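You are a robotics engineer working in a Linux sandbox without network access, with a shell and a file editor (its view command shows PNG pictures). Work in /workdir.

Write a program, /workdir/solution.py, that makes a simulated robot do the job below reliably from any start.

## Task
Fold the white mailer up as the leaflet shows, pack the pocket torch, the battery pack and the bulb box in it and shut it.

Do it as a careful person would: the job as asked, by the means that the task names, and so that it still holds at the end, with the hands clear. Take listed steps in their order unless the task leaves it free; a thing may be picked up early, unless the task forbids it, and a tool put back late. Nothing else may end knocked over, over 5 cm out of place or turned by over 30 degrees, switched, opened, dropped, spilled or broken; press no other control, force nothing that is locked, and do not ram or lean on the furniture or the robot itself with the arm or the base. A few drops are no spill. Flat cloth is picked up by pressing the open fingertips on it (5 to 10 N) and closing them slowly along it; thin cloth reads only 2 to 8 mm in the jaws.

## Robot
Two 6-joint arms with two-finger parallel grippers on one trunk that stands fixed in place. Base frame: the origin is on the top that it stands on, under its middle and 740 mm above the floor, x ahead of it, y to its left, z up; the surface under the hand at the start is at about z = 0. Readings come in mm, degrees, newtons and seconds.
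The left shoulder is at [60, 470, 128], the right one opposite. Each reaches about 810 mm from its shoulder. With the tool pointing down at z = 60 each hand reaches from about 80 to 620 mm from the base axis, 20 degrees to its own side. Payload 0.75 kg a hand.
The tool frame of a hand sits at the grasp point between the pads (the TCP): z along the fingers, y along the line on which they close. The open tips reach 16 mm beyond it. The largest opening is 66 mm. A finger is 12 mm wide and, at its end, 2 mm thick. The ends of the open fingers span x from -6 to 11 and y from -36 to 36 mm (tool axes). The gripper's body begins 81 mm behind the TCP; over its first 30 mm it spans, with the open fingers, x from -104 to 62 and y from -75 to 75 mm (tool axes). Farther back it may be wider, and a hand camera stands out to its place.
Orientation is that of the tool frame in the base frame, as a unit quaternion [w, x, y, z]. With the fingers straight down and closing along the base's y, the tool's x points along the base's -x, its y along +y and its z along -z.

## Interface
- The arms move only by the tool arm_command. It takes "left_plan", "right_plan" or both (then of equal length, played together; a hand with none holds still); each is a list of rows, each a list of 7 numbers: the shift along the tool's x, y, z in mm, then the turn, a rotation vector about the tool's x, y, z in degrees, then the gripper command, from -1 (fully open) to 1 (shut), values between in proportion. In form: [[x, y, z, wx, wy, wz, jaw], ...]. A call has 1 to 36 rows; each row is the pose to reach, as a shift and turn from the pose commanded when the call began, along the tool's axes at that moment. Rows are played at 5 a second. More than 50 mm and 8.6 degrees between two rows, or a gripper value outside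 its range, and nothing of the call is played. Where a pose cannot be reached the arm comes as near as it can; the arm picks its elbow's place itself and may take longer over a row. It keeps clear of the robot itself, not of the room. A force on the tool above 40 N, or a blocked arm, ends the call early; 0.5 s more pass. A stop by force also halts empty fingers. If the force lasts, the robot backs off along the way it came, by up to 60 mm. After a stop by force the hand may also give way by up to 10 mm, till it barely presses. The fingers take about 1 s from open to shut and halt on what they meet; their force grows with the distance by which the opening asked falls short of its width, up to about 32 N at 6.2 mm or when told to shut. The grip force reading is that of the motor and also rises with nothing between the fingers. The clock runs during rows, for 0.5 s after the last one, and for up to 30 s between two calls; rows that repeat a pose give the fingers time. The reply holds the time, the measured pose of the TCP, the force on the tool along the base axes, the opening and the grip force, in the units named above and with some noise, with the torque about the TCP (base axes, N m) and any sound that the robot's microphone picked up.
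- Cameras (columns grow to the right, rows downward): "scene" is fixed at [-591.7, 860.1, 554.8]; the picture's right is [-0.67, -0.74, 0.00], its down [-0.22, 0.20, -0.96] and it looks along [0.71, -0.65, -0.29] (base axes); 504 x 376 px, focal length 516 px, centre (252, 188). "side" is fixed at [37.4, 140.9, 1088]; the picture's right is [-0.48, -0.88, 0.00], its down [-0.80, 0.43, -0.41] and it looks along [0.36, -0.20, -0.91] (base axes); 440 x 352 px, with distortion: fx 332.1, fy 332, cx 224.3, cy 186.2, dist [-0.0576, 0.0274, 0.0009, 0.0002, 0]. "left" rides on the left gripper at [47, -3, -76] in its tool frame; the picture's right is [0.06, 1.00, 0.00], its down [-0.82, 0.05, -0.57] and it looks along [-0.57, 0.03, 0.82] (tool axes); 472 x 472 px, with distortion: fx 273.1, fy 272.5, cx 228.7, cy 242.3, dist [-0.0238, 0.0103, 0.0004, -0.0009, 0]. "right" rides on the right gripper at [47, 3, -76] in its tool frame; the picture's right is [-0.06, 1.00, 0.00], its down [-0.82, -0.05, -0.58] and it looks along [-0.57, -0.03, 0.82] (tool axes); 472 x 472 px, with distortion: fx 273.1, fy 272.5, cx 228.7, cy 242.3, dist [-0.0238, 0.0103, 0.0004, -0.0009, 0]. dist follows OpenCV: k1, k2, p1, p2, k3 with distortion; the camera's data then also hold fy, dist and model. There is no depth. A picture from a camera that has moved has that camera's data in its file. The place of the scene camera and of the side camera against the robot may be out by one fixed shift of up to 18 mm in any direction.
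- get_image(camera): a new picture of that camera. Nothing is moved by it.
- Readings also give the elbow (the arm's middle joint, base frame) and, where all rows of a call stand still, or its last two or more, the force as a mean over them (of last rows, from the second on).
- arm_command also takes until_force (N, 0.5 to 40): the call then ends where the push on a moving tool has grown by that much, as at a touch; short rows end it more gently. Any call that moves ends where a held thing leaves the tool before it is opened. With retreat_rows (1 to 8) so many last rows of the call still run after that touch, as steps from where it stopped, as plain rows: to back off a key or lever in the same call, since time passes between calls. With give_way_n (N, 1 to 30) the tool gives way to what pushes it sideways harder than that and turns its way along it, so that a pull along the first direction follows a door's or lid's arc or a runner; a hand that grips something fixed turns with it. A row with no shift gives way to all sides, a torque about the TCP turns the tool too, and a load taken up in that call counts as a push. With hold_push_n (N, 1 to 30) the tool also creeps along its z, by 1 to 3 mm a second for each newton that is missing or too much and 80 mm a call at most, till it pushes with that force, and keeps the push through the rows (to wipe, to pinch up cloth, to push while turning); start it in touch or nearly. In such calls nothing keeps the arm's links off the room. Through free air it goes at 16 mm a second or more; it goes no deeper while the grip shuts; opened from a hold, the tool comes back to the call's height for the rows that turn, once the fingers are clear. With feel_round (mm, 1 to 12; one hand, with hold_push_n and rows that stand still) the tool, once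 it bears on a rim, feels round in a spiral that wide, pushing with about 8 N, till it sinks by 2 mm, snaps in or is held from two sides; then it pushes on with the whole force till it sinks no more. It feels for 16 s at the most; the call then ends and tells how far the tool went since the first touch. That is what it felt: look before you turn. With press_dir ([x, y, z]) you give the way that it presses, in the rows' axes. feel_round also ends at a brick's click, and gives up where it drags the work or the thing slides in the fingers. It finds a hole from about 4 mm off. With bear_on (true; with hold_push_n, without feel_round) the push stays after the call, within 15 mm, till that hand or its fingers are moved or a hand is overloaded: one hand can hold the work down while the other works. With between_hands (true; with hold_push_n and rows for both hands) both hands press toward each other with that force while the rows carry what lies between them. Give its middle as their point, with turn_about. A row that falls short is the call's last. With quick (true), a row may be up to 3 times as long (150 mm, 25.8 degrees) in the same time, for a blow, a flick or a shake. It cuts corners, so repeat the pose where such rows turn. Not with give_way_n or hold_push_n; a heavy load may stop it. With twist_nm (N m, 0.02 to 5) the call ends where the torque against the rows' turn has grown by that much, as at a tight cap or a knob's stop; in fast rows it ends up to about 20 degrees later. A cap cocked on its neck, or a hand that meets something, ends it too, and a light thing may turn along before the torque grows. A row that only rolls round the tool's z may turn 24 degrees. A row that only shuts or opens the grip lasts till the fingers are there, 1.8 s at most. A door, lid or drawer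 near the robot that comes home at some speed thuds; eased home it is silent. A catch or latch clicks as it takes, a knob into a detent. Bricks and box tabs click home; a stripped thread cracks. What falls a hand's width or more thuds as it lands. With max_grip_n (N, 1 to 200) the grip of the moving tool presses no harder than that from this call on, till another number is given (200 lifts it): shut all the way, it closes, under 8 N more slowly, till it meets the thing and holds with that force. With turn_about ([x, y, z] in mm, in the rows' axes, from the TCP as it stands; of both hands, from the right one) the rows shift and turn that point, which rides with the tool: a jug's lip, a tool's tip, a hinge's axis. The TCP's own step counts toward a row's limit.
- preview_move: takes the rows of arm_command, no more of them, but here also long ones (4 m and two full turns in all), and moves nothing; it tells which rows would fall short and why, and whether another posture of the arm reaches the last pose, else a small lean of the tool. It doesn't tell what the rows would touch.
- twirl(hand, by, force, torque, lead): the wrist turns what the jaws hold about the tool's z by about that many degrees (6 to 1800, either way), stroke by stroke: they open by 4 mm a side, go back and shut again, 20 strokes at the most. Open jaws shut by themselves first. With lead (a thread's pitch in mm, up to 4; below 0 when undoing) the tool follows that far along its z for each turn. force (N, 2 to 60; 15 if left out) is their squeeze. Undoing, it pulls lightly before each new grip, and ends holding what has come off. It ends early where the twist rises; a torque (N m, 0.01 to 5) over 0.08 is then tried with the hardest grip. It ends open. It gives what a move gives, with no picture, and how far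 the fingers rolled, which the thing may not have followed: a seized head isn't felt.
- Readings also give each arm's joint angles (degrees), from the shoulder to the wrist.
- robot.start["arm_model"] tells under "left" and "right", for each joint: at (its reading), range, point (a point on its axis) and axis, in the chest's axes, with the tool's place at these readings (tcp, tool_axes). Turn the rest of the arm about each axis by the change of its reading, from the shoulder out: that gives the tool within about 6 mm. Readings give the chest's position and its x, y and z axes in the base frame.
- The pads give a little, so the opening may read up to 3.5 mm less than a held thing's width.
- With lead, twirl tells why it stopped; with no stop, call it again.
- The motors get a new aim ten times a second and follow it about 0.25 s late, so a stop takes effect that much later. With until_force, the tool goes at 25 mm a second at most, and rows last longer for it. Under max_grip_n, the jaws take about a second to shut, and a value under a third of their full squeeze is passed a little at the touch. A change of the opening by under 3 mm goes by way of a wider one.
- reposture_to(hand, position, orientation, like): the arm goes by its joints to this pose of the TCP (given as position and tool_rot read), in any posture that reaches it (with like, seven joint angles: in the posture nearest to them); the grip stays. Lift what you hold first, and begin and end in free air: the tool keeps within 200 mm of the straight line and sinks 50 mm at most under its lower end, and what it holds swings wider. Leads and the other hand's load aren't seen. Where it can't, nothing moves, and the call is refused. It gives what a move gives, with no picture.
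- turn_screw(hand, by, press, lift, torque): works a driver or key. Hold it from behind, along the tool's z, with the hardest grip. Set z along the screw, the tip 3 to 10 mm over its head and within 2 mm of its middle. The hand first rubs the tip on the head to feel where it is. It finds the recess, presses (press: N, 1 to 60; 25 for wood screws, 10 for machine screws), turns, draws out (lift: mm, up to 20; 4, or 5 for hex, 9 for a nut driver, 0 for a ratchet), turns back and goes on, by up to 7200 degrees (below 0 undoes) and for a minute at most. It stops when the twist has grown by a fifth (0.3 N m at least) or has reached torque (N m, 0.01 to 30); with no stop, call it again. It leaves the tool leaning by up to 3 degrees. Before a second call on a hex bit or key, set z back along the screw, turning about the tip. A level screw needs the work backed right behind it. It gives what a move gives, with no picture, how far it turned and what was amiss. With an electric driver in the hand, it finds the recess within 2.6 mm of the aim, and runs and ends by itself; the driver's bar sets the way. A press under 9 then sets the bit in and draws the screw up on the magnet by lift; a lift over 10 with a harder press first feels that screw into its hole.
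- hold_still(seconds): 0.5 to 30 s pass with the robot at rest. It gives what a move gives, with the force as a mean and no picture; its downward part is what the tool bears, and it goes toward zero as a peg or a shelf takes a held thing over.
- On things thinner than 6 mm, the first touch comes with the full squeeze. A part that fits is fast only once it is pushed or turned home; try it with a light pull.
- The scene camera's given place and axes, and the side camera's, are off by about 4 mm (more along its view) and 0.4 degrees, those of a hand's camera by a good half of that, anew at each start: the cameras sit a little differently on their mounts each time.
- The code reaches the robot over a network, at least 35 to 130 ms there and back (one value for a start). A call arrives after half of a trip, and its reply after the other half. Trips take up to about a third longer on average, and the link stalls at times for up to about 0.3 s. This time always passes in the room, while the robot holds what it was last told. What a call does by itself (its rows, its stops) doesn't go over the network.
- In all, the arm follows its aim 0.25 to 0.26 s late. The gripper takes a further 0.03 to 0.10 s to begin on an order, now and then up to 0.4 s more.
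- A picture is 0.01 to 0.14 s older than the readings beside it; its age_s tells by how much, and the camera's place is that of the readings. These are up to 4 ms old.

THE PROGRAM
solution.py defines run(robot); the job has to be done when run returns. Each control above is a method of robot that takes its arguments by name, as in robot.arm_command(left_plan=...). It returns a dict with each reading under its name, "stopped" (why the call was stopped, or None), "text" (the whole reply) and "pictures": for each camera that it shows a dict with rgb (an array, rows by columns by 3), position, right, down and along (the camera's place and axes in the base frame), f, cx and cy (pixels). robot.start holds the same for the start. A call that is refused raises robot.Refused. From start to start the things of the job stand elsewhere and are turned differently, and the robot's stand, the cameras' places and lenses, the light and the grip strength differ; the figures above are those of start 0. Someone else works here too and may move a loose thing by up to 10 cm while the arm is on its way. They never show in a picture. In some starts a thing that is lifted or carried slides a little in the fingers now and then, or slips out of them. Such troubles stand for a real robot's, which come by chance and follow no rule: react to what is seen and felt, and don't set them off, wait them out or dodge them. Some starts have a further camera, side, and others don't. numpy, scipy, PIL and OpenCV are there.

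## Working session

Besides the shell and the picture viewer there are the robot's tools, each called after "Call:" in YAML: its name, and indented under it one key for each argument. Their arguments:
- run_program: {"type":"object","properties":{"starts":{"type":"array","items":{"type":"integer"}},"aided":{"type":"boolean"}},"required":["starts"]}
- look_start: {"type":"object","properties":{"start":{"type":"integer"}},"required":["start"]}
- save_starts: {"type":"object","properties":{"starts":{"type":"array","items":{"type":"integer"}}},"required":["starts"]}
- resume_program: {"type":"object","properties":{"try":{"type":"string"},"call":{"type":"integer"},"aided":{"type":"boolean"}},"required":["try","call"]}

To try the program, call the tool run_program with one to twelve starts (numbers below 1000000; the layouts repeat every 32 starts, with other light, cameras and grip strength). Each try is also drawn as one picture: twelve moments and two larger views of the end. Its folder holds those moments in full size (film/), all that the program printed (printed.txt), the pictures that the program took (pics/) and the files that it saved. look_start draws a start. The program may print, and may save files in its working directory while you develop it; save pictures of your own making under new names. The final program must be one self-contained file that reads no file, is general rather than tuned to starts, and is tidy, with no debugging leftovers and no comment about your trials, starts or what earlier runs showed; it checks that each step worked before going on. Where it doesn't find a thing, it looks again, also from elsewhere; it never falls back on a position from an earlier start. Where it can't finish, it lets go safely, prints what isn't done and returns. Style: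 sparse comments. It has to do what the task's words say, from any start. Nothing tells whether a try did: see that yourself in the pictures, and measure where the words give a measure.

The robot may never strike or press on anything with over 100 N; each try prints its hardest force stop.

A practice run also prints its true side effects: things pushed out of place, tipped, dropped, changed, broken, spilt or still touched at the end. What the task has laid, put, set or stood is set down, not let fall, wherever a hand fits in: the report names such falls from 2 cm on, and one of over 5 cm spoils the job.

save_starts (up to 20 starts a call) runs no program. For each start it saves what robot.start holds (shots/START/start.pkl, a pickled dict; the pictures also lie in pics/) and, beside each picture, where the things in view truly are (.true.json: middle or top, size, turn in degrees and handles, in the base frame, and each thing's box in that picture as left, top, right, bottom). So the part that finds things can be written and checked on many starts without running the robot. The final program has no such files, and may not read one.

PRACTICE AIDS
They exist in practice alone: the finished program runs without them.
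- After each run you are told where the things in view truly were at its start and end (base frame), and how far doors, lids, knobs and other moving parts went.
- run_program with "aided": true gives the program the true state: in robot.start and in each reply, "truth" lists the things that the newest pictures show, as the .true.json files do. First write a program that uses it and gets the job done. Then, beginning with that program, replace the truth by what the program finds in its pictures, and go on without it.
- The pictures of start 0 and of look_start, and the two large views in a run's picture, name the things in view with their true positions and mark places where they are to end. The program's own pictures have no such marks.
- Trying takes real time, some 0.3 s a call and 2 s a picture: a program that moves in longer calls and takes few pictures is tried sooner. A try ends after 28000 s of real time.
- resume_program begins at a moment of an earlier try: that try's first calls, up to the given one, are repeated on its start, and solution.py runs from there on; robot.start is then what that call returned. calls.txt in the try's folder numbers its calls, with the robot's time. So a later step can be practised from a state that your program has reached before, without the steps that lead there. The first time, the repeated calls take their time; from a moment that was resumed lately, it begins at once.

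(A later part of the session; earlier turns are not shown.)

Call:
run_program:
  starts: [672,675,677,680,683,686,690,692,697,698,700,703]

```text
start 672: the program ran to its end; ended at 1177 s after 694 calls; force stops 0; side effects: none; picture: runs/091_start672/film.png
truly, at the start (base frame, mm): white mailer middle [230.0, -232.0, 2.0], turned -92.0 degrees; pocket torch middle [424.0, 51.0, 9.0], turned 81.0 degrees; white mailer inside top [234.0, -233.0, 3.0], turned -92.0 degrees; battery pack middle [329.0, -509.0, 8.0], turned -26.0 degrees; bulb box middle [358.0, -428.0, 8.0], turned 8.0 degrees; lens disc middle [408.0, 435.0, 9.0], turned -90.0 degrees; reflector cup middle [328.0, 435.0, 12.0], turned -90.0 degrees; driver block middle [503.0, 440.0, 13.0], turned -90.0 degrees; lens disc middle [408.0, 360.0, 9.0], turned -90.0 degrees; alloy thumb nut middle [483.0, 380.0, 9.0], turned 90.0 degrees; reflector cup middle [328.0, 360.0, 12.0], turned -90.0 degrees; lamp module middle [258.0, 435.0, 8.0], turned -90.0 degrees; white mailer right inner wall middle [222.0, -421.0, 2.0], turned to 0.0 degrees (shut 90.0, open 0.0); white mailer right back ear middle [308.0, -344.0, 2.0], turned to 0.0 degrees (shut 90.0, open 0.0); white mailer right wall top middle [223.0, -387.0, 2.0], turned to 0.0 degrees (shut 90.0, open 0.0); white mailer right lid wing middle [392.0, -340.0, 2.0], turned to 0.0 degrees (shut 90.0, open 0.0)
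truly, at the end (base frame, mm): white mailer middle [309.0, 51.0, 2.0], turned 89.0 degrees; pocket torch middle [289.0, 63.0, 12.0], turned 90.0 degrees; white mailer inside top [305.0, 51.0, 3.0], turned 89.0 degrees; battery pack middle [329.0, 77.0, 11.0], turned -87.0 degrees; bulb box middle [321.0, 12.0, 11.0], turned -1.0 degrees; reflector cup middle [328.0, 360.0, 12.0], turned -90.0 degrees; reflector cup middle [328.0, 435.0, 12.0], turned -90.0 degrees; lens disc middle [408.0, 360.0, 9.0], turned -90.0 degrees; lens disc middle [408.0, 435.0, 9.0], turned -90.0 degrees; lamp module middle [258.0, 360.0, 8.0], turned -90.0 degrees; lamp module middle [258.0, 435.0, 8.0], turned -90.0 degrees; reflector cup middle [328.0, 285.0, 12.0], turned -90.0 degrees; lens disc middle [408.0, 285.0, 9.0], turned -90.0 degrees; lamp module middle [258.0, 285.0, 8.0], turned -90.0 degrees; alloy thumb nut middle [483.0, 380.0, 9.0], turned 90.0 degrees; driver block middle [503.0, 440.0, 13.0], turned -90.0 degrees
truly, parts that move: white mailer right inner wall turns from 90 (shut) to 0 (open) degrees: 0 at the start, 0 to 99.5 on the way, 98 at the end; white mailer right back ear turns from 90 (shut) to 0 (open) degrees: 0 at the start, -20.7 to 139 on the way, 89.5 at the end; white mailer right wall top turns from 90 (shut) to 0 (open) degrees: 0 at the start, -0.5 to 98.3 on the way, 81.3 at the end; white mailer right lid wing turns from 90 (shut) to 0 (open) degrees: 0 at the start, 0 to 163.7 on the way, 94.8 at the end; white mailer right outer wall turns from 90 (shut) to 0 (open) degrees: -0 at the start, -0.1 to 90.4 on the way, 89.6 at the end; white mailer back wall turns from 90 (shut) to 0 (open) degrees: -0 at the start, -0 to 145.3 on the way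, 91.2 at the end; white mailer front wall turns from 90 (shut) to 0 (open) degrees: 0 at the start, 0 to 151.7 on the way, 87 at the end; white mailer lid turns from 90 (shut) to 0 (open) degrees: -0 at the start, -5 to 91.4 on the way, 91.4 at the end
At laying the blank ready: stopped in row 4 (right hand): the held thing left the tool; the commanded pose is now the measured one
The mailer is folded, packed and shut.

start 675: the program ran to its end; ended at 1141 s after 682 calls; force stops 0; side effects: none; picture: runs/091_start675/film.png
truly, at the start (base frame, mm): white mailer middle [207.0, -201.0, 2.0], turned -90.0 degrees; pocket torch middle [383.0, 174.0, 9.0], turned 20.0 degrees; white mailer inside top [211.0, -201.0, 3.0], turned -90.0 degrees; battery pack middle [245.0, -477.0, 8.0], turned 49.0 degrees; bulb box middle [545.0, -406.0, 8.0], turned 41.0 degrees; lens disc middle [408.0, 435.0, 9.0], turned -90.0 degrees; reflector cup middle [328.0, 435.0, 12.0], turned -90.0 degrees; driver block middle [503.0, 440.0, 13.0], turned -90.0 degrees; lens disc middle [408.0, 360.0, 9.0], turned -90.0 degrees; alloy thumb nut middle [483.0, 380.0, 9.0], turned 90.0 degrees; reflector cup middle [328.0, 360.0, 12.0], turned -90.0 degrees; lamp module middle [258.0, 435.0, 8.0], turned -90.0 degrees; white mailer right inner wall middle [209.0, -390.0, 2.0], turned to 0.0 degrees (shut 90.0, open 0.0); lamp module middle [258.0, 360.0, 8.0], turned -90.0 degrees; white mailer right wall top middle [208.0, -356.0, 2.0], turned to 0.0 degrees (shut 90.0, open 0.0); lens disc middle [408.0, 285.0, 9.0], turned -90.0 degrees
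truly, at the end (base frame, mm): white mailer middle [321.0, 37.0, 2.0], turned 89.0 degrees; pocket torch middle [292.0, 51.0, 12.0], turned 90.0 degrees; white mailer inside top [317.0, 37.0, 3.0], turned 89.0 degrees; battery pack middle [340.0, 57.0, 11.0], turned 85.0 degrees; bulb box middle [338.0, -7.0, 11.0], turned 178.0 degrees; reflector cup middle [328.0, 360.0, 12.0], turned -90.0 degrees; lens disc middle [408.0, 360.0, 9.0], turned -90.0 degrees; reflector cup middle [328.0, 435.0, 12.0], turned -90.0 degrees; lens disc middle [408.0, 435.0, 9.0], turned -90.0 degrees; reflector cup middle [328.0, 285.0, 12.0], turned -90.0 degrees; lamp module middle [258.0, 360.0, 8.0], turned -90.0 degrees; lens disc middle [408.0, 285.0, 9.0], turned -90.0 degrees; lamp module middle [258.0, 435.0, 8.0], turned -90.0 degrees; lamp module middle [258.0, 285.0, 8.0], turned -90.0 degrees; alloy thumb nut middle [483.0, 380.0, 9.0], turned 90.0 degrees; driver block middle [503.0, 440.0, 13.0], turned -90.0 degrees
truly, parts that move: white mailer right inner wall turns from 90 (shut) to 0 (open) degrees: 0 at the start, 0 to 100.2 on the way, 98.4 at the end; white mailer right wall top turns from 90 (shut) to 0 (open) degrees: 0 at the start, -0.6 to 98.7 on the way, 80.9 at the end; white mailer right back ear turns from 90 (shut) to 0 (open) degrees: 0 at the start, -21.4 to 145.6 on the way, 89.5 at the end; white mailer back wall turns from 90 (shut) to 0 (open) degrees: -0 at the start, -0.1 to 145.5 on the way, 91.2 at the end; white mailer right outer wall turns from 90 (shut) to 0 (open) degrees: -0 at the start, -0.1 to 90.4 on the way, 89.6 at the end; white mailer lid turns from 90 (shut) to 0 (open) degrees: -0 at the start, -6.9 to 91.4 on the way,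 91.4 at the end; white mailer right lid wing turns from 90 (shut) to 0 (open) degrees: 0 at the start, -1.3 to 166 on the way, 95.6 at the end; white mailer front wall turns from 90 (shut) to 0 (open) degrees: 0 at the start, 0 to 147.1 on the way, 88.9 at the end
The mailer is folded, packed and shut.

start 677: the program ran to its end; ended at 1103 s after 662 calls; force stops 0; side effects: none; picture: runs/091_start677/film.png
truly, at the start (base frame, mm): white mailer middle [331.0, -125.0, 2.0], turned 117.0 degrees; pocket torch middle [503.0, 155.0, 9.0], turned 72.0 degrees; white mailer inside top [327.0, -127.0, 3.0], turned 117.0 degrees; battery pack middle [312.0, -394.0, 8.0], turned 18.0 degrees; bulb box middle [198.0, -427.0, 8.0], turned 177.0 degrees; lens disc middle [408.0, 435.0, 9.0], turned -90.0 degrees; reflector cup middle [328.0, 435.0, 12.0], turned -90.0 degrees; white mailer left back ear middle [307.0, -259.0, 2.0], turned to 0.0 degrees (shut 90.0, open 0.0); driver block middle [503.0, 440.0, 13.0], turned -90.0 degrees; lens disc middle [408.0, 360.0, 9.0], turned -90.0 degrees; white mailer left lid wing middle [228.0, -290.0, 2.0], turned to 0.0 degrees (shut 90.0, open 0.0); alloy thumb nut middle [483.0, 380.0, 9.0], turned 90.0 degrees; reflector cup middle [328.0, 360.0, 12.0], turned -90.0 degrees; white mailer left wall top middle [401.0, -263.0, 2.0], turned to 0.0 degrees (shut 90.0, open 0.0); white mailer left inner wall middle [417.0, -293.0, 2.0], turned to 0.0 degrees (shut 90.0, open 0.0); white mailer left outer wall middle [386.0, -232.0, 2.0], turned to -0.0 degrees (shut 90.0, open 0.0)
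truly, at the end (base frame, mm): white mailer middle [312.0, 48.0, 2.0], turned 88.0 degrees; pocket torch middle [285.0, 61.0, 12.0], turned 88.0 degrees; white mailer inside top [308.0, 48.0, 3.0], turned 88.0 degrees; battery pack middle [329.0, 71.0, 11.0], turned 85.0 degrees; bulb box middle [322.0, 6.0, 11.0], turned 178.0 degrees; reflector cup middle [328.0, 360.0, 12.0], turned -90.0 degrees; reflector cup middle [328.0, 435.0, 12.0], turned -90.0 degrees; lens disc middle [408.0, 360.0, 9.0], turned -90.0 degrees; lens disc middle [408.0, 435.0, 9.0], turned -90.0 degrees; lamp module middle [258.0, 360.0, 8.0], turned -90.0 degrees; reflector cup middle [328.0, 285.0, 12.0], turned -90.0 degrees; lamp module middle [258.0, 435.0, 8.0], turned -90.0 degrees; lens disc middle [408.0, 285.0, 9.0], turned -90.0 degrees; lamp module middle [258.0, 285.0, 8.0], turned -90.0 degrees; alloy thumb nut middle [483.0, 380.0, 9.0], turned 90.0 degrees; driver block middle [503.0, 440.0, 13.0], turned -90.0 degrees
truly, parts that move: white mailer left back ear turns from 90 (shut) to 0 (open) degrees: 0 at the start, -18.8 to 150.7 on the way, 89.5 at the end; white mailer left lid wing turns from 90 (shut) to 0 (open) degrees: 0 at the start, -0.1 to 163.2 on the way, 95.1 at the end; white mailer left wall top turns from 90 (shut) to 0 (open) degrees: 0 at the start, -0.4 to 97.7 on the way, 82.1 at the end; white mailer left inner wall turns from 90 (shut) to 0 (open) degrees: 0 at the start, 0 to 99.6 on the way, 97.2 at the end; white mailer left outer wall turns from 90 (shut) to 0 (open) degrees: -0 at the start, -0.1 to 90.4 on the way, 89.6 at the end; white mailer lid turns from 90 (shut) to 0 (open) degrees: -0 at the start, -7.8 to 91.4 on the way, 91.4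 at the end; white mailer back wall turns from 90 (shut) to 0 (open) degrees: -0 at the start, -0.1 to 144.6 on the way, 91.2 at the end; white mailer tuck flap turns from 90 (shut) to 0 (open) degrees: -0 at the start, -0 to 130.2 on the way, 88.2 at the end
The mailer is folded, packed and shut.

start 680: the program ran to its end; ended at 1089 s after 650 calls; force stops 0; side effects: none; picture: runs/091_start680/film.png
truly, at the start (base frame, mm): white mailer middle [242.0, -116.0, 2.0], turned 39.0 degrees; pocket torch middle [437.0, 149.0, 9.0], turned 155.0 degrees; white mailer inside top [240.0, -113.0, 3.0], turned 39.0 degrees; battery pack middle [192.0, -331.0, 8.0], turned -56.0 degrees; bulb box middle [438.0, -428.0, 8.0], turned -8.0 degrees; lens disc middle [408.0, 435.0, 9.0], turned -90.0 degrees; reflector cup middle [328.0, 435.0, 12.0], turned -90.0 degrees; driver block middle [503.0, 440.0, 13.0], turned -90.0 degrees; lens disc middle [408.0, 360.0, 9.0], turned -90.0 degrees; alloy thumb nut middle [483.0, 380.0, 9.0], turned 90.0 degrees; reflector cup middle [328.0, 360.0, 12.0], turned -90.0 degrees; lamp module middle [258.0, 435.0, 8.0], turned -90.0 degrees; lamp module middle [258.0, 360.0, 8.0], turned -90.0 degrees; lens disc middle [408.0, 285.0, 9.0], turned -90.0 degrees; alloy thumb nut middle [533.0, 335.0, 9.0], turned 90.0 degrees; reflector cup middle [328.0, 285.0, 12.0], turned -90.0 degrees
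truly, at the end (base frame, mm): white mailer middle [321.0, 48.0, 2.0], turned 87.0 degrees; pocket torch middle [294.0, 61.0, 12.0], turned 88.0 degrees; white mailer inside top [317.0, 48.0, 3.0], turned 87.0 degrees; battery pack middle [341.0, 72.0, 11.0], turned -89.0 degrees; bulb box middle [334.0, 9.0, 11.0], turned -2.0 degrees; reflector cup middle [328.0, 360.0, 12.0], turned -90.0 degrees; reflector cup middle [328.0, 435.0, 12.0], turned -90.0 degrees; lens disc middle [408.0, 360.0, 9.0], turned -90.0 degrees; lens disc middle [408.0, 435.0, 9.0], turned -90.0 degrees; lamp module middle [258.0, 360.0, 8.0], turned -90.0 degrees; reflector cup middle [328.0, 285.0, 12.0], turned -90.0 degrees; lamp module middle [258.0, 435.0, 8.0], turned -90.0 degrees; lens disc middle [408.0, 285.0, 9.0], turned -90.0 degrees; alloy thumb nut middle [483.0, 380.0, 9.0], turned 90.0 degrees; lamp module middle [258.0, 285.0, 8.0], turned -90.0 degrees; driver block middle [503.0, 440.0, 13.0], turned -90.0 degrees
truly, parts that move: white mailer left outer wall turns from 90 (shut) to 0 (open) degrees: -0 at the start, -1 to 90.4 on the way, 89.6 at the end; white mailer left back ear turns from 90 (shut) to 0 (open) degrees: 0 at the start, -18.6 to 151.8 on the way, 89.5 at the end; white mailer back wall turns from 90 (shut) to 0 (open) degrees: -0 at the start, -0.2 to 144.5 on the way, 91.2 at the end; white mailer left wall top turns from 90 (shut) to 0 (open) degrees: 0 at the start, -0.5 to 97.6 on the way, 80.6 at the end; white mailer left front ear turns from 90 (shut) to 0 (open) degrees: -0 at the start, -27.9 to 154 on the way, 89.5 at the end; white mailer left inner wall turns from 90 (shut) to 0 (open) degrees: 0 at the start, -0.1 to 110.4 on the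 way, 98.6 at the end; white mailer front wall turns from 90 (shut) to 0 (open) degrees: 0 at the start, 0 to 147 on the way, 89.1 at the end; white mailer left lid wing turns from 90 (shut) to 0 (open) degrees: 0 at the start, 0 to 166.4 on the way, 94.9 at the end
The mailer is folded, packed and shut.

start 683: the program ran to its end; ended at 1088 s after 642 calls; force stops 0; side effects: none; picture: runs/091_start683/film.png
truly, at the start (base frame, mm): white mailer middle [250.0, -264.0, 2.0], turned -43.0 degrees; pocket torch middle [264.0, 122.0, 9.0], turned -9.0 degrees; white mailer inside top [253.0, -261.0, 3.0], turned -43.0 degrees; battery pack middle [428.0, -514.0, 8.0], turned -77.0 degrees; bulb box middle [496.0, -287.0, 8.0], turned 134.0 degrees; white mailer left lid wing middle [291.0, -74.0, 2.0], turned to 0.0 degrees (shut 90.0, open 0.0); white mailer right front ear middle [272.0, -398.0, 2.0], turned to -0.0 degrees (shut 90.0, open 0.0); white mailer right outer wall middle [337.0, -346.0, 2.0], turned to -0.0 degrees (shut 90.0, open 0.0); white mailer right wall top middle [363.0, -370.0, 2.0], turned to 0.0 degrees (shut 90.0, open 0.0); white mailer left back ear middle [228.0, -130.0, 2.0], turned to 0.0 degrees (shut 90.0, open 0.0); white mailer tuck flap middle [418.0, -85.0, 2.0], turned to -0.0 degrees (shut 90.0, open 0.0); white mailer right inner wall middle [388.0, -393.0, 2.0], turned to 0.0 degrees (shut 90.0, open 0.0); white mailer lid middle [364.0, -143.0, 2.0], turned to -0.0 degrees (shut 90.0, open 0.0); white mailer front wall middle [193.0, -325.0, 2.0], turned to 0.0 degrees (shut 90.0, open 0.0); white mailer right back ear middle [385.0, -278.0, 2.0], turned to 0.0 degrees (shut 90.0, open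 0.0); white mailer back wall middle [307.0, -203.0, 2.0], turned to -0.0 degrees (shut 90.0, open 0.0)
truly, at the end (base frame, mm): white mailer middle [289.0, 42.0, 2.0], turned 84.0 degrees; pocket torch middle [264.0, 54.0, 12.0], turned 85.0 degrees; white mailer inside top [285.0, 43.0, 3.0], turned 84.0 degrees; battery pack middle [313.0, 63.0, 11.0], turned -94.0 degrees; bulb box middle [302.0, 1.0, 11.0], turned 174.0 degrees; reflector cup middle [328.0, 360.0, 12.0], turned -90.0 degrees; reflector cup middle [328.0, 435.0, 12.0], turned -90.0 degrees; lens disc middle [408.0, 360.0, 9.0], turned -90.0 degrees; lens disc middle [408.0, 435.0, 9.0], turned -90.0 degrees; reflector cup middle [328.0, 285.0, 12.0], turned -90.0 degrees; lens disc middle [408.0, 285.0, 9.0], turned -90.0 degrees; lamp module middle [258.0, 285.0, 8.0], turned -90.0 degrees; alloy thumb nut middle [483.0, 380.0, 9.0], turned 90.0 degrees; driver block middle [503.0, 440.0, 13.0], turned -90.0 degrees; switch cap middle [488.0, 285.0, 8.0], turned -90.0 degrees; alloy thumb nut middle [533.0, 335.0, 9.0], turned 90.0 degrees
truly, parts that move: white mailer left lid wing turns from 90 (shut) to 0 (open) degrees: 0 at the start, 0 to 163.5 on the way, 95.4 at the end; white mailer right front ear turns from 90 (shut) to 0 (open) degrees: -0 at the start, -35.8 to 142.3 on the way, 89.4 at the end; white mailer right outer wall turns from 90 (shut) to 0 (open) degrees: -0 at the start, -0.5 to 90.4 on the way, 89.6 at the end; white mailer right wall top turns from 90 (shut) to 0 (open) degrees: 0 at the start, -0.9 to 97.2 on the way, 81.5 at the end; white mailer left back ear turns from 90 (shut) to 0 (open) degrees: 0 at the start, -19 to 153.4 on the way, 89.5 at the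 end; white mailer tuck flap turns from 90 (shut) to 0 (open) degrees: -0 at the start, -0 to 132.2 on the way, 88.2 at the end; white mailer right inner wall turns from 90 (shut) to 0 (open) degrees: 0 at the start, 0 to 99 on the way, 97.7 at the end; white mailer lid turns from 90 (shut) to 0 (open) degrees: -0 at the start, -9.1 to 91.4 on the way, 91.4 at the end
The mailer is folded, packed and shut.

start 686: the program ran to its end; ended at 1231 s after 712 calls; force stops 0; side effects: none; picture: runs/091_start686/film.png
truly, at the start (base frame, mm): white mailer middle [251.0, -169.0, 2.0], turned -141.0 degrees; pocket torch middle [318.0, 127.0, 9.0], turned 62.0 degrees; white mailer inside top [254.0, -172.0, 3.0], turned -141.0 degrees; battery pack middle [216.0, -424.0, 8.0], turned 125.0 degrees; bulb box middle [493.0, -443.0, 8.0], turned 96.0 degrees; lens disc middle [408.0, 435.0, 9.0], turned -90.0 degrees; reflector cup middle [328.0, 435.0, 12.0], turned -90.0 degrees; white mailer right lid wing middle [277.0, -362.0, 2.0], turned to 0.0 degrees (shut 90.0, open 0.0); driver block middle [503.0, 440.0, 13.0], turned -90.0 degrees; lens disc middle [408.0, 360.0, 9.0], turned -90.0 degrees; alloy thumb nut middle [483.0, 380.0, 9.0], turned 90.0 degrees; reflector cup middle [328.0, 360.0, 12.0], turned -90.0 degrees; white mailer right back ear middle [219.0, -301.0, 2.0], turned to 0.0 degrees (shut 90.0, open 0.0); lamp module middle [258.0, 435.0, 8.0], turned -90.0 degrees; white mailer lid middle [355.0, -299.0, 2.0], turned to -0.0 degrees (shut 90.0, open 0.0); white mailer tuck flap middle [405.0, -360.0, 2.0], turned to -0.0 degrees (shut 90.0, open 0.0)
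truly, at the end (base frame, mm): white mailer middle [313.0, 48.0, 2.0], turned 89.0 degrees; pocket torch middle [288.0, 58.0, 12.0], turned 89.0 degrees; white mailer inside top [309.0, 48.0, 3.0], turned 89.0 degrees; battery pack middle [334.0, 68.0, 11.0], turned -88.0 degrees; bulb box middle [325.0, 6.0, 11.0], turned 178.0 degrees; reflector cup middle [328.0, 360.0, 12.0], turned -90.0 degrees; reflector cup middle [328.0, 435.0, 12.0], turned -90.0 degrees; lens disc middle [408.0, 360.0, 9.0], turned -90.0 degrees; lens disc middle [408.0, 435.0, 9.0], turned -90.0 degrees; lamp module middle [258.0, 360.0, 8.0], turned -90.0 degrees; reflector cup middle [328.0, 285.0, 12.0], turned -90.0 degrees; lamp module middle [258.0, 435.0, 8.0], turned -90.0 degrees; lens disc middle [408.0, 285.0, 9.0], turned -90.0 degrees; lamp module middle [258.0, 285.0, 8.0], turned -90.0 degrees; alloy thumb nut middle [483.0, 380.0, 9.0], turned 90.0 degrees; driver block middle [503.0, 440.0, 13.0], turned -90.0 degrees
truly, parts that move: white mailer right lid wing turns from 90 (shut) to 0 (open) degrees: 0 at the start, -0.7 to 167.1 on the way, 95.2 at the end; white mailer right back ear turns from 90 (shut) to 0 (open) degrees: 0 at the start, -19.5 to 145.7 on the way, 89.5 at the end; white mailer lid turns from 90 (shut) to 0 (open) degrees: -0 at the start, -6.4 to 91.4 on the way, 91.4 at the end; white mailer tuck flap turns from 90 (shut) to 0 (open) degrees: -0 at the start, -0 to 120 on the way, 88.2 at the end; white mailer back wall turns from 90 (shut) to 0 (open) degrees: -0 at the start, -0 to 144.8 on the way, 91.2 at the end; white mailer right outer wall turns from 90 (shut) to 0 (open) degrees: -0 at the start, -0.1 to 90.4 on the way, 89.6 at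 the end; white mailer right wall top turns from 90 (shut) to 0 (open) degrees: 0 at the start, -0.6 to 97.5 on the way, 80.7 at the end; white mailer left back ear turns from 90 (shut) to 0 (open) degrees: 0 at the start, -19.5 to 149.4 on the way, 89.5 at the end
The mailer is folded, packed and shut.

start 690: the program ran to its end; ended at 1184 s after 700 calls; force stops 0; side effects: none; picture: runs/091_start690/film.png
truly, at the start (base frame, mm): white mailer middle [259.0, -73.0, 2.0], turned 106.0 degrees; pocket torch middle [386.0, 130.0, 9.0], turned -5.0 degrees; white mailer inside top [256.0, -74.0, 3.0], turned 106.0 degrees; battery pack middle [318.0, -478.0, 8.0], turned 93.0 degrees; bulb box middle [514.0, -350.0, 8.0], turned -102.0 degrees; white mailer front wall middle [340.0, -50.0, 2.0], turned to 0.0 degrees (shut 90.0, open 0.0); white mailer right front ear middle [309.0, 53.0, 2.0], turned to -0.0 degrees (shut 90.0, open 0.0); white mailer right outer wall middle [227.0, 42.0, 2.0], turned to -0.0 degrees (shut 90.0, open 0.0); white mailer right wall top middle [217.0, 76.0, 2.0], turned to 0.0 degrees (shut 90.0, open 0.0); white mailer back wall middle [178.0, -96.0, 2.0], turned to -0.0 degrees (shut 90.0, open 0.0); white mailer right back ear middle [151.0, 8.0, 2.0], turned to 0.0 degrees (shut 90.0, open 0.0); white mailer right inner wall middle [208.0, 109.0, 2.0], turned to 0.0 degrees (shut 90.0, open 0.0); white mailer left front ear middle [368.0, -155.0, 2.0], turned to -0.0 degrees (shut 90.0, open 0.0); white mailer left outer wall middle [292.0, -189.0, 2.0], turned to -0.0 degrees (shut 90.0, open 0.0); white mailer left back ear middle [209.0, -200.0, 2.0], turned to 0.0 degrees (shut 90.0,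 open 0.0); white mailer left wall top middle [302.0, -222.0, 2.0], turned to 0.0 degrees (shut 90.0, open 0.0)
truly, at the end (base frame, mm): white mailer middle [287.0, 49.0, 2.0], turned 87.0 degrees; pocket torch middle [261.0, 68.0, 12.0], turned -96.0 degrees; white mailer inside top [283.0, 49.0, 3.0], turned 87.0 degrees; battery pack middle [307.0, 70.0, 11.0], turned 87.0 degrees; bulb box middle [297.0, 8.0, 11.0], turned -4.0 degrees; reflector cup middle [328.0, 360.0, 12.0], turned -90.0 degrees; reflector cup middle [328.0, 435.0, 12.0], turned -90.0 degrees; lens disc middle [408.0, 360.0, 9.0], turned -90.0 degrees; lens disc middle [408.0, 435.0, 9.0], turned -90.0 degrees; lamp module middle [258.0, 435.0, 8.0], turned -90.0 degrees; reflector cup middle [328.0, 285.0, 12.0], turned -90.0 degrees; lens disc middle [408.0, 285.0, 9.0], turned -90.0 degrees; alloy thumb nut middle [483.0, 380.0, 9.0], turned 90.0 degrees; driver block middle [503.0, 440.0, 13.0], turned -90.0 degrees; switch cap middle [488.0, 285.0, 8.0], turned -90.0 degrees; white mailer right wall top middle [292.0, 134.0, 65.0], turned to 79.7 degrees (shut 90.0, open 0.0)
truly, parts that move: white mailer front wall turns from 90 (shut) to 0 (open) degrees: 0 at the start, 0 to 147.9 on the way, 89.1 at the end; white mailer right front ear turns from 90 (shut) to 0 (open) degrees: -0 at the start, -31.8 to 150.9 on the way, 89.5 at the end; white mailer right outer wall turns from 90 (shut) to 0 (open) degrees: -0 at the start, -0.2 to 90.4 on the way, 89.6 at the end; white mailer right wall top turns from 90 (shut) to 0 (open) degrees: 0 at the start, -0.7 to 93.4 on the way, 79.7 at the end; white mailer back wall turns from 90 (shut) to 0 (open) degrees: -0 at the start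, -0 to 143.7 on the way, 91.2 at the end; white mailer right back ear turns from 90 (shut) to 0 (open) degrees: 0 at the start, -16.6 to 141.7 on the way, 89.5 at the end; white mailer right inner wall turns from 90 (shut) to 0 (open) degrees: 0 at the start, 0 to 110.4 on the way, 99.6 at the end; white mailer left front ear turns from 90 (shut) to 0 (open) degrees: -0 at the start, -31.8 to 157.2 on the way, 89.5 at the end
The mailer is folded, packed and shut.

start 692: the program ran to its end; ended at 1208 s after 751 calls; force stops 0; side effects: none; picture: runs/091_start692/film.png
truly, at the start (base frame, mm): white mailer middle [243.0, -184.0, 2.0], turned 176.0 degrees; pocket torch middle [257.0, 221.0, 9.0], turned -165.0 degrees; white mailer inside top [243.0, -188.0, 3.0], turned 176.0 degrees; battery pack middle [301.0, -515.0, 8.0], turned -118.0 degrees; bulb box middle [442.0, -452.0, 8.0], turned 88.0 degrees; white mailer front wall middle [250.0, -101.0, 2.0], turned to 0.0 degrees (shut 90.0, open 0.0); white mailer left front ear middle [358.0, -110.0, 2.0], turned to -0.0 degrees (shut 90.0, open 0.0); white mailer right front ear middle [142.0, -94.0, 2.0], turned to -0.0 degrees (shut 90.0, open 0.0); white mailer left lid wing middle [330.0, -358.0, 2.0], turned to 0.0 degrees (shut 90.0, open 0.0); white mailer left outer wall middle [363.0, -194.0, 2.0], turned to -0.0 degrees (shut 90.0, open 0.0); white mailer left wall top middle [398.0, -196.0, 2.0], turned to 0.0 degrees (shut 90.0, open 0.0); white mailer tuck flap middle [224.0, -429.0, 2.0], turned to -0.0 degrees (shut 90.0, open 0.0); white mailer right outer wall middle [124.0, -175.0, 2.0], turned to -0.0 degrees (shut 90.0, open 0.0); white mailer lid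 middle [230.0, -350.0, 2.0], turned to -0.0 degrees (shut 90.0, open 0.0); white mailer left inner wall middle [432.0, -199.0, 2.0], turned to 0.0 degrees (shut 90.0, open 0.0); white mailer left back ear middle [345.0, -275.0, 2.0], turned to 0.0 degrees (shut 90.0, open 0.0)
truly, at the end (base frame, mm): white mailer middle [307.0, 46.0, 2.0], turned 88.0 degrees; pocket torch middle [280.0, 64.0, 12.0], turned -91.0 degrees; battery pack middle [321.0, 73.0, 11.0], turned -88.0 degrees; bulb box middle [316.0, 7.0, 11.0], turned 178.0 degrees; lens disc middle [358.0, 360.0, 9.0], turned -90.0 degrees; lens disc middle [358.0, 435.0, 9.0], turned -90.0 degrees; reflector cup middle [278.0, 360.0, 12.0], turned -90.0 degrees; alloy thumb nut middle [433.0, 380.0, 9.0], turned 90.0 degrees; reflector cup middle [278.0, 435.0, 12.0], turned -90.0 degrees; lens disc middle [358.0, 285.0, 9.0], turned -90.0 degrees; reflector cup middle [278.0, 285.0, 12.0], turned -90.0 degrees; driver block middle [453.0, 440.0, 13.0], turned -90.0 degrees; switch cap middle [438.0, 285.0, 8.0], turned -90.0 degrees; lamp module middle [208.0, 360.0, 8.0], turned -90.0 degrees; alloy thumb nut middle [483.0, 335.0, 9.0], turned 90.0 degrees; lamp module middle [208.0, 285.0, 8.0], turned -90.0 degrees
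truly, parts that move: white mailer front wall turns from 90 (shut) to 0 (open) degrees: 0 at the start, 0 to 150.2 on the way, 89.1 at the end; white mailer left front ear turns from 90 (shut) to 0 (open) degrees: -0 at the start, -41.5 to 154 on the way, 89.5 at the end; white mailer right front ear turns from 90 (shut) to 0 (open) degrees: -0 at the start, -41.5 to 148.9 on the way, 89.5 at the end; white mailer left lid wing turns from 90 (shut) to 0 (open) degrees: 0 at the start, -2.2 to 164.7 on the way, 95.8 at the end; white mailer left outer wall turns from 90 (shut) to 0 (open) degrees: -0 at the start, -0.1 to 90.4 on the way, 89.6 at the end; white mailer left wall top turns from 90 (shut) to 0 (open) degrees: 0 at the start, -0.7 to 98 on the way, 81.1 at the end; white mailer tuck flap turns from 90 (shut) to 0 (open) degrees: -0 at the start, -0 to 117.1 on the way, 88.2 at the end; white mailer right outer wall turns from 90 (shut) to 0 (open) degrees: -0 at the start, -0.1 to 90.4 on the way, 89.6 at the end
The mailer is folded, packed and shut.

start 697: the program ran to its end; ended at 1159 s after 670 calls; force stops 0; side effects: none; picture: runs/091_start697/film.png
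truly, at the start (base frame, mm): white mailer middle [177.0, -226.0, 2.0], turned -64.0 degrees; pocket torch middle [350.0, 54.0, 9.0], turned 78.0 degrees; white mailer inside top [180.0, -225.0, 3.0], turned -64.0 degrees; battery pack middle [272.0, -500.0, 8.0], turned 88.0 degrees; bulb box middle [352.0, -514.0, 8.0], turned 7.0 degrees; lens disc middle [408.0, 435.0, 9.0], turned -90.0 degrees; reflector cup middle [328.0, 435.0, 12.0], turned -90.0 degrees; white mailer right wall top middle [245.0, -365.0, 2.0], turned to 0.0 degrees (shut 90.0, open 0.0); white mailer right inner wall middle [260.0, -396.0, 2.0], turned to 0.0 degrees (shut 90.0, open 0.0); driver block middle [503.0, 440.0, 13.0], turned -90.0 degrees; white mailer right outer wall middle [230.0, -334.0, 2.0], turned to -0.0 degrees (shut 90.0, open 0.0); lens disc middle [408.0, 360.0, 9.0], turned -90.0 degrees; alloy thumb nut middle [483.0, 380.0, 9.0], turned 90.0 degrees; reflector cup middle [328.0, 360.0, 12.0], turned -90.0 degrees; white mailer right back ear middle [299.0, -287.0, 2.0], turned to 0.0 degrees (shut 90.0, open 0.0); white mailer right front ear middle [150.0, -360.0, 2.0], turned to -0.0 degrees (shut 90.0, open 0.0)
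truly, at the end (base frame, mm): white mailer middle [313.0, 46.0, 2.0], turned 90.0 degrees; pocket torch middle [288.0, 55.0, 12.0], turned 90.0 degrees; white mailer inside top [309.0, 45.0, 3.0], turned 90.0 degrees; battery pack middle [336.0, 67.0, 11.0], turned 86.0 degrees; reflector cup middle [328.0, 360.0, 12.0], turned -90.0 degrees; reflector cup middle [328.0, 435.0, 12.0], turned -90.0 degrees; lens disc middle [408.0, 360.0, 9.0], turned -90.0 degrees; lens disc middle [408.0, 435.0, 9.0], turned -90.0 degrees; reflector cup middle [328.0, 285.0, 12.0], turned -90.0 degrees; lamp module middle [258.0, 360.0, 8.0], turned -90.0 degrees; lens disc middle [408.0, 285.0, 9.0], turned -90.0 degrees; lamp module middle [258.0, 435.0, 8.0], turned -90.0 degrees; alloy thumb nut middle [483.0, 380.0, 9.0], turned 90.0 degrees; lamp module middle [258.0, 285.0, 8.0], turned -90.0 degrees; driver block middle [503.0, 440.0, 13.0], turned -90.0 degrees; switch cap middle [488.0, 285.0, 8.0], turned -90.0 degrees
truly, parts that move: white mailer right wall top turns from 90 (shut) to 0 (open) degrees: 0 at the start, -0.7 to 97.4 on the way, 82.2 at the end; white mailer right inner wall turns from 90 (shut) to 0 (open) degrees: 0 at the start, 0 to 98.3 on the way, 97.1 at the end; white mailer right outer wall turns from 90 (shut) to 0 (open) degrees: -0 at the start, -0.1 to 90.4 on the way, 89.6 at the end; white mailer right back ear turns from 90 (shut) to 0 (open) degrees: 0 at the start, -19.5 to 145 on the way, 89.5 at the end; white mailer right front ear turns from 90 (shut) to 0 (open) degrees: -0 at the start, -30 to 154.4 on the way, 89.5 at the end; white mailer back wall turns from 90 (shut) to 0 (open) degrees: -0 at the start, -0.1 to 144.8 on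 the way, 91.2 at the end; white mailer left back ear turns from 90 (shut) to 0 (open) degrees: 0 at the start, -19.5 to 148.9 on the way, 89.5 at the end; white mailer front wall turns from 90 (shut) to 0 (open) degrees: 0 at the start, 0 to 147.5 on the way, 88.9 at the end
The mailer is folded, packed and shut.

start 698: the program ran to its end; ended at 1128 s after 636 calls; force stops 0; side effects: none; picture: runs/091_start698/film.png
truly, at the start (base frame, mm): white mailer middle [319.0, -171.0, 2.0], turned -83.0 degrees; pocket torch middle [246.0, 139.0, 9.0], turned -173.0 degrees; white mailer inside top [323.0, -170.0, 3.0], turned -83.0 degrees; battery pack middle [437.0, -363.0, 8.0], turned -59.0 degrees; bulb box middle [536.0, -498.0, 8.0], turned -103.0 degrees; lens disc middle [408.0, 435.0, 9.0], turned -90.0 degrees; reflector cup middle [328.0, 435.0, 12.0], turned -90.0 degrees; driver block middle [503.0, 440.0, 13.0], turned -90.0 degrees; lens disc middle [408.0, 360.0, 9.0], turned -90.0 degrees; alloy thumb nut middle [483.0, 380.0, 9.0], turned 90.0 degrees; reflector cup middle [328.0, 360.0, 12.0], turned -90.0 degrees; white mailer right inner wall middle [341.0, -359.0, 2.0], turned to 0.0 degrees (shut 90.0, open 0.0); lamp module middle [258.0, 435.0, 8.0], turned -90.0 degrees; white mailer right wall top middle [337.0, -325.0, 2.0], turned to 0.0 degrees (shut 90.0, open 0.0); lamp module middle [258.0, 360.0, 8.0], turned -90.0 degrees; lens disc middle [408.0, 285.0, 9.0], turned -90.0 degrees
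truly, at the end (base frame, mm): white mailer middle [301.0, 45.0, 2.0], turned 87.0 degrees; pocket torch middle [276.0, 60.0, 12.0], turned -92.0 degrees; white mailer inside top [297.0, 46.0, 3.0], turned 87.0 degrees; battery pack middle [317.0, 70.0, 11.0], turned -91.0 degrees; bulb box middle [315.0, 6.0, 11.0], turned 177.0 degrees; reflector cup middle [328.0, 360.0, 12.0], turned -90.0 degrees; reflector cup middle [328.0, 435.0, 12.0], turned -90.0 degrees; lens disc middle [408.0, 360.0, 9.0], turned -90.0 degrees; lens disc middle [408.0, 435.0, 9.0], turned -90.0 degrees; lamp module middle [258.0, 360.0, 8.0], turned -90.0 degrees; reflector cup middle [328.0, 285.0, 12.0], turned -90.0 degrees; lamp module middle [258.0, 435.0, 8.0], turned -90.0 degrees; lens disc middle [408.0, 285.0, 9.0], turned -90.0 degrees; lamp module middle [258.0, 285.0, 8.0], turned -90.0 degrees; alloy thumb nut middle [483.0, 380.0, 9.0], turned 90.0 degrees; driver block middle [503.0, 440.0, 13.0], turned -90.0 degrees
truly, parts that move: white mailer right inner wall turns from 90 (shut) to 0 (open) degrees: 0 at the start, 0 to 110.8 on the way, 98.9 at the end; white mailer right wall top turns from 90 (shut) to 0 (open) degrees: 0 at the start, -0.4 to 95.5 on the way, 80.4 at the end; white mailer right outer wall turns from 90 (shut) to 0 (open) degrees: -0 at the start, -0.1 to 90.4 on the way, 89.6 at the end; white mailer back wall turns from 90 (shut) to 0 (open) degrees: -0 at the start, -0.1 to 143.7 on the way, 91.2 at the end; white mailer right front ear turns from 90 (shut) to 0 (open) degrees: -0 at the start, -45.8 to 150.7 on the way, 89.5 at the end; white mailer front wall turns from 90 (shut) to 0 (open) degrees: 0 at the start, 0 to 151.3 on the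 way, 89.1 at the end; white mailer right back ear turns from 90 (shut) to 0 (open) degrees: 0 at the start, -16.6 to 145.7 on the way, 89.5 at the end; white mailer left outer wall turns from 90 (shut) to 0 (open) degrees: -0 at the start, -0.1 to 90.4 on the way, 89.6 at the end
The mailer is folded, packed and shut.

start 700: the program ran to its end; ended at 1110 s after 663 calls; force stops 0; side effects: none; picture: runs/091_start700/film.png
truly, at the start (base frame, mm): white mailer middle [305.0, -141.0, 2.0], turned 84.0 degrees; pocket torch middle [303.0, 148.0, 9.0], turned -122.0 degrees; white mailer inside top [301.0, -140.0, 3.0], turned 84.0 degrees; battery pack middle [341.0, -513.0, 8.0], turned -179.0 degrees; bulb box middle [391.0, -394.0, 8.0], turned 62.0 degrees; lens disc middle [408.0, 435.0, 9.0], turned -90.0 degrees; reflector cup middle [328.0, 435.0, 12.0], turned -90.0 degrees; driver block middle [503.0, 440.0, 13.0], turned -90.0 degrees; lens disc middle [408.0, 360.0, 9.0], turned -90.0 degrees; alloy thumb nut middle [483.0, 380.0, 9.0], turned 90.0 degrees; reflector cup middle [328.0, 360.0, 12.0], turned -90.0 degrees; lamp module middle [258.0, 435.0, 8.0], turned -90.0 degrees; white mailer left inner wall middle [284.0, -329.0, 2.0], turned to 0.0 degrees (shut 90.0, open 0.0); lamp module middle [258.0, 360.0, 8.0], turned -90.0 degrees; lens disc middle [408.0, 285.0, 9.0], turned -90.0 degrees; alloy thumb nut middle [533.0, 335.0, 9.0], turned 90.0 degrees
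truly, at the end (base frame, mm): white mailer middle [320.0, 40.0, 2.0], turned 89.0 degrees; pocket torch middle [295.0, 52.0, 12.0], turned -90.0 degrees; white mailer inside top [316.0, 40.0, 3.0], turned 89.0 degrees; battery pack middle [337.0, 61.0, 11.0], turned 86.0 degrees; bulb box middle [330.0, -4.0, 11.0], turned 179.0 degrees; reflector cup middle [328.0, 360.0, 12.0], turned -90.0 degrees; reflector cup middle [328.0, 435.0, 12.0], turned -90.0 degrees; lens disc middle [408.0, 360.0, 9.0], turned -90.0 degrees; lens disc middle [408.0, 435.0, 9.0], turned -90.0 degrees; lamp module middle [258.0, 360.0, 8.0], turned -90.0 degrees; reflector cup middle [328.0, 285.0, 12.0], turned -90.0 degrees; lamp module middle [258.0, 435.0, 8.0], turned -90.0 degrees; lens disc middle [408.0, 285.0, 9.0], turned -90.0 degrees; lamp module middle [258.0, 285.0, 8.0], turned -90.0 degrees; alloy thumb nut middle [483.0, 380.0, 9.0], turned 90.0 degrees; driver block middle [503.0, 440.0, 13.0], turned -90.0 degrees
truly, parts that move: white mailer left inner wall turns from 90 (shut) to 0 (open) degrees: 0 at the start, 0 to 111 on the way, 98.1 at the end; white mailer back wall turns from 90 (shut) to 0 (open) degrees: -0 at the start, -0.1 to 146.5 on the way, 91.2 at the end; white mailer left back ear turns from 90 (shut) to 0 (open) degrees: 0 at the start, -24.1 to 149.3 on the way, 89.5 at the end; white mailer left outer wall turns from 90 (shut) to 0 (open) degrees: -0 at the start, -0.1 to 90.4 on the way, 89.6 at the end; white mailer left lid wing turns from 90 (shut) to 0 (open) degrees: 0 at the start, 0 to 165.6 on the way, 95.3 at the end; white mailer lid turns from 90 (shut) to 0 (open) degrees: -0 at the start, -9.1 to 91.4 on the way, 90.1 at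 the end; white mailer left wall top turns from 90 (shut) to 0 (open) degrees: 0 at the start, -0.9 to 98.1 on the way, 81.2 at the end; white mailer left front ear turns from 90 (shut) to 0 (open) degrees: -0 at the start, -29.9 to 155.2 on the way, 89.5 at the end
The mailer is folded, packed and shut.

start 703: the program ran to its end; ended at 1111 s after 663 calls; force stops 0; side effects: none; picture: runs/091_start703/film.png
truly, at the start (base frame, mm): white mailer middle [239.0, -272.0, 2.0], turned 79.0 degrees; pocket torch middle [338.0, 85.0, 9.0], turned 165.0 degrees; white mailer inside top [235.0, -271.0, 3.0], turned 79.0 degrees; battery pack middle [475.0, -352.0, 8.0], turned 18.0 degrees; bulb box middle [319.0, -499.0, 8.0], turned 66.0 degrees; white mailer right inner wall middle [273.0, -86.0, 2.0], turned to 0.0 degrees (shut 90.0, open 0.0); white mailer right wall top middle [267.0, -120.0, 2.0], turned to 0.0 degrees (shut 90.0, open 0.0); white mailer right outer wall middle [261.0, -154.0, 2.0], turned to -0.0 degrees (shut 90.0, open 0.0); white mailer right front ear middle [340.0, -181.0, 2.0], turned to -0.0 degrees (shut 90.0, open 0.0); white mailer right back ear middle [177.0, -151.0, 2.0], turned to 0.0 degrees (shut 90.0, open 0.0); white mailer left front ear middle [300.0, -393.0, 2.0], turned to -0.0 degrees (shut 90.0, open 0.0); white mailer left inner wall middle [204.0, -458.0, 2.0], turned to 0.0 degrees (shut 90.0, open 0.0); white mailer left wall top middle [210.0, -424.0, 2.0], turned to 0.0 degrees (shut 90.0, open 0.0); white mailer left outer wall middle [217.0, -390.0, 2.0], turned to -0.0 degrees (shut 90.0, open 0.0); white mailer right lid wing middle [93.0, -143.0, 2.0], turned to 0.0 degrees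 (shut 90.0, open 0.0); white mailer front wall middle [321.0, -287.0, 2.0], turned to 0.0 degrees (shut 90.0, open 0.0)
truly, at the end (base frame, mm): white mailer middle [312.0, 47.0, 2.0], turned 87.0 degrees; pocket torch middle [284.0, 65.0, 12.0], turned 86.0 degrees; white mailer inside top [308.0, 47.0, 3.0], turned 87.0 degrees; battery pack middle [333.0, 70.0, 11.0], turned 84.0 degrees; bulb box middle [321.0, 7.0, 11.0], turned -4.0 degrees; reflector cup middle [328.0, 360.0, 12.0], turned -90.0 degrees; reflector cup middle [328.0, 435.0, 12.0], turned -90.0 degrees; lens disc middle [408.0, 360.0, 9.0], turned -90.0 degrees; lens disc middle [408.0, 435.0, 9.0], turned -90.0 degrees; reflector cup middle [328.0, 285.0, 12.0], turned -90.0 degrees; lamp module middle [258.0, 360.0, 8.0], turned -90.0 degrees; lamp module middle [258.0, 435.0, 8.0], turned -90.0 degrees; lens disc middle [408.0, 285.0, 9.0], turned -90.0 degrees; alloy thumb nut middle [483.0, 380.0, 9.0], turned 90.0 degrees; lamp module middle [258.0, 285.0, 8.0], turned -90.0 degrees; driver block middle [503.0, 440.0, 13.0], turned -90.0 degrees
truly, parts that move: white mailer right inner wall turns from 90 (shut) to 0 (open) degrees: 0 at the start, 0 to 111 on the way, 99.1 at the end; white mailer right wall top turns from 90 (shut) to 0 (open) degrees: 0 at the start, -0.6 to 96.6 on the way, 80.2 at the end; white mailer right outer wall turns from 90 (shut) to 0 (open) degrees: -0 at the start, -0.1 to 90.4 on the way, 89.6 at the end; white mailer right front ear turns from 90 (shut) to 0 (open) degrees: -0 at the start, -28.2 to 153.2 on the way, 89.5 at the end; white mailer right back ear turns from 90 (shut) to 0 (open) degrees: 0 at the start, -17.9 to 146.1 on the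 way, 89.5 at the end; white mailer left front ear turns from 90 (shut) to 0 (open) degrees: -0 at the start, -28.2 to 154.2 on the way, 89.5 at the end; white mailer left inner wall turns from 90 (shut) to 0 (open) degrees: 0 at the start, 0 to 110.5 on the way, 98.1 at the end; white mailer left wall top turns from 90 (shut) to 0 (open) degrees: 0 at the start, -0.8 to 97.9 on the way, 81.1 at the end
The mailer is folded, packed and shut.
```

```bash
cd /workdir; python3 dev/ends.py 091; cat dev/ends.py; python3 - <<'EOF'
import cv2,glob,numpy as np
ims=[]
for r in sorted(glob.glob('runs/091_*')):
    F=sorted(glob.glob(r+'/pics/*.png'),key=lambda p:int(p.split('/')[-1].split('_')[0]))
    im=cv2.imread(F[-1])[::-1,::-1][90:400,80:390].copy(); im=cv2.resize(im,(400,400),interpolation=cv2.INTER_CUBIC)
    cv2.putText(im,r[-3:],(5,20),0,.7,(0,0,255),2); ims.append(im)
cv2.imwrite('pics/b.png',np.vstack([np.hstack(ims[i:i+4]) for i in range(0,12,4)]))
EOF
```

```text
import cv2,numpy as np,glob,sys
ims=[]
for r in sorted(glob.glob(f'/workdir/runs/{sys.argv[1]}_*')):
    f=sorted(glob.glob(r+'/pics/*_right.png'),key=lambda p:int(p.split('/')[-1].split('_')[0]))[-1]
    im=cv2.imread(f)[::-1,::-1][90:390,86:386].copy(); im=cv2.resize(im,(330,330),interpolation=cv2.INTER_CUBIC); cv2.putText(im,r.split('start')[-1],(5,20),0,.7,(0,0,255),2); ims.append(im)
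while len(ims)%4: ims.append(ims[0]*0)
cv2.imwrite('/workdir/pics/a.png',np.vstack([np.hstack(ims[i:i+4]) for i in range(0,len(ims),4)]))
```

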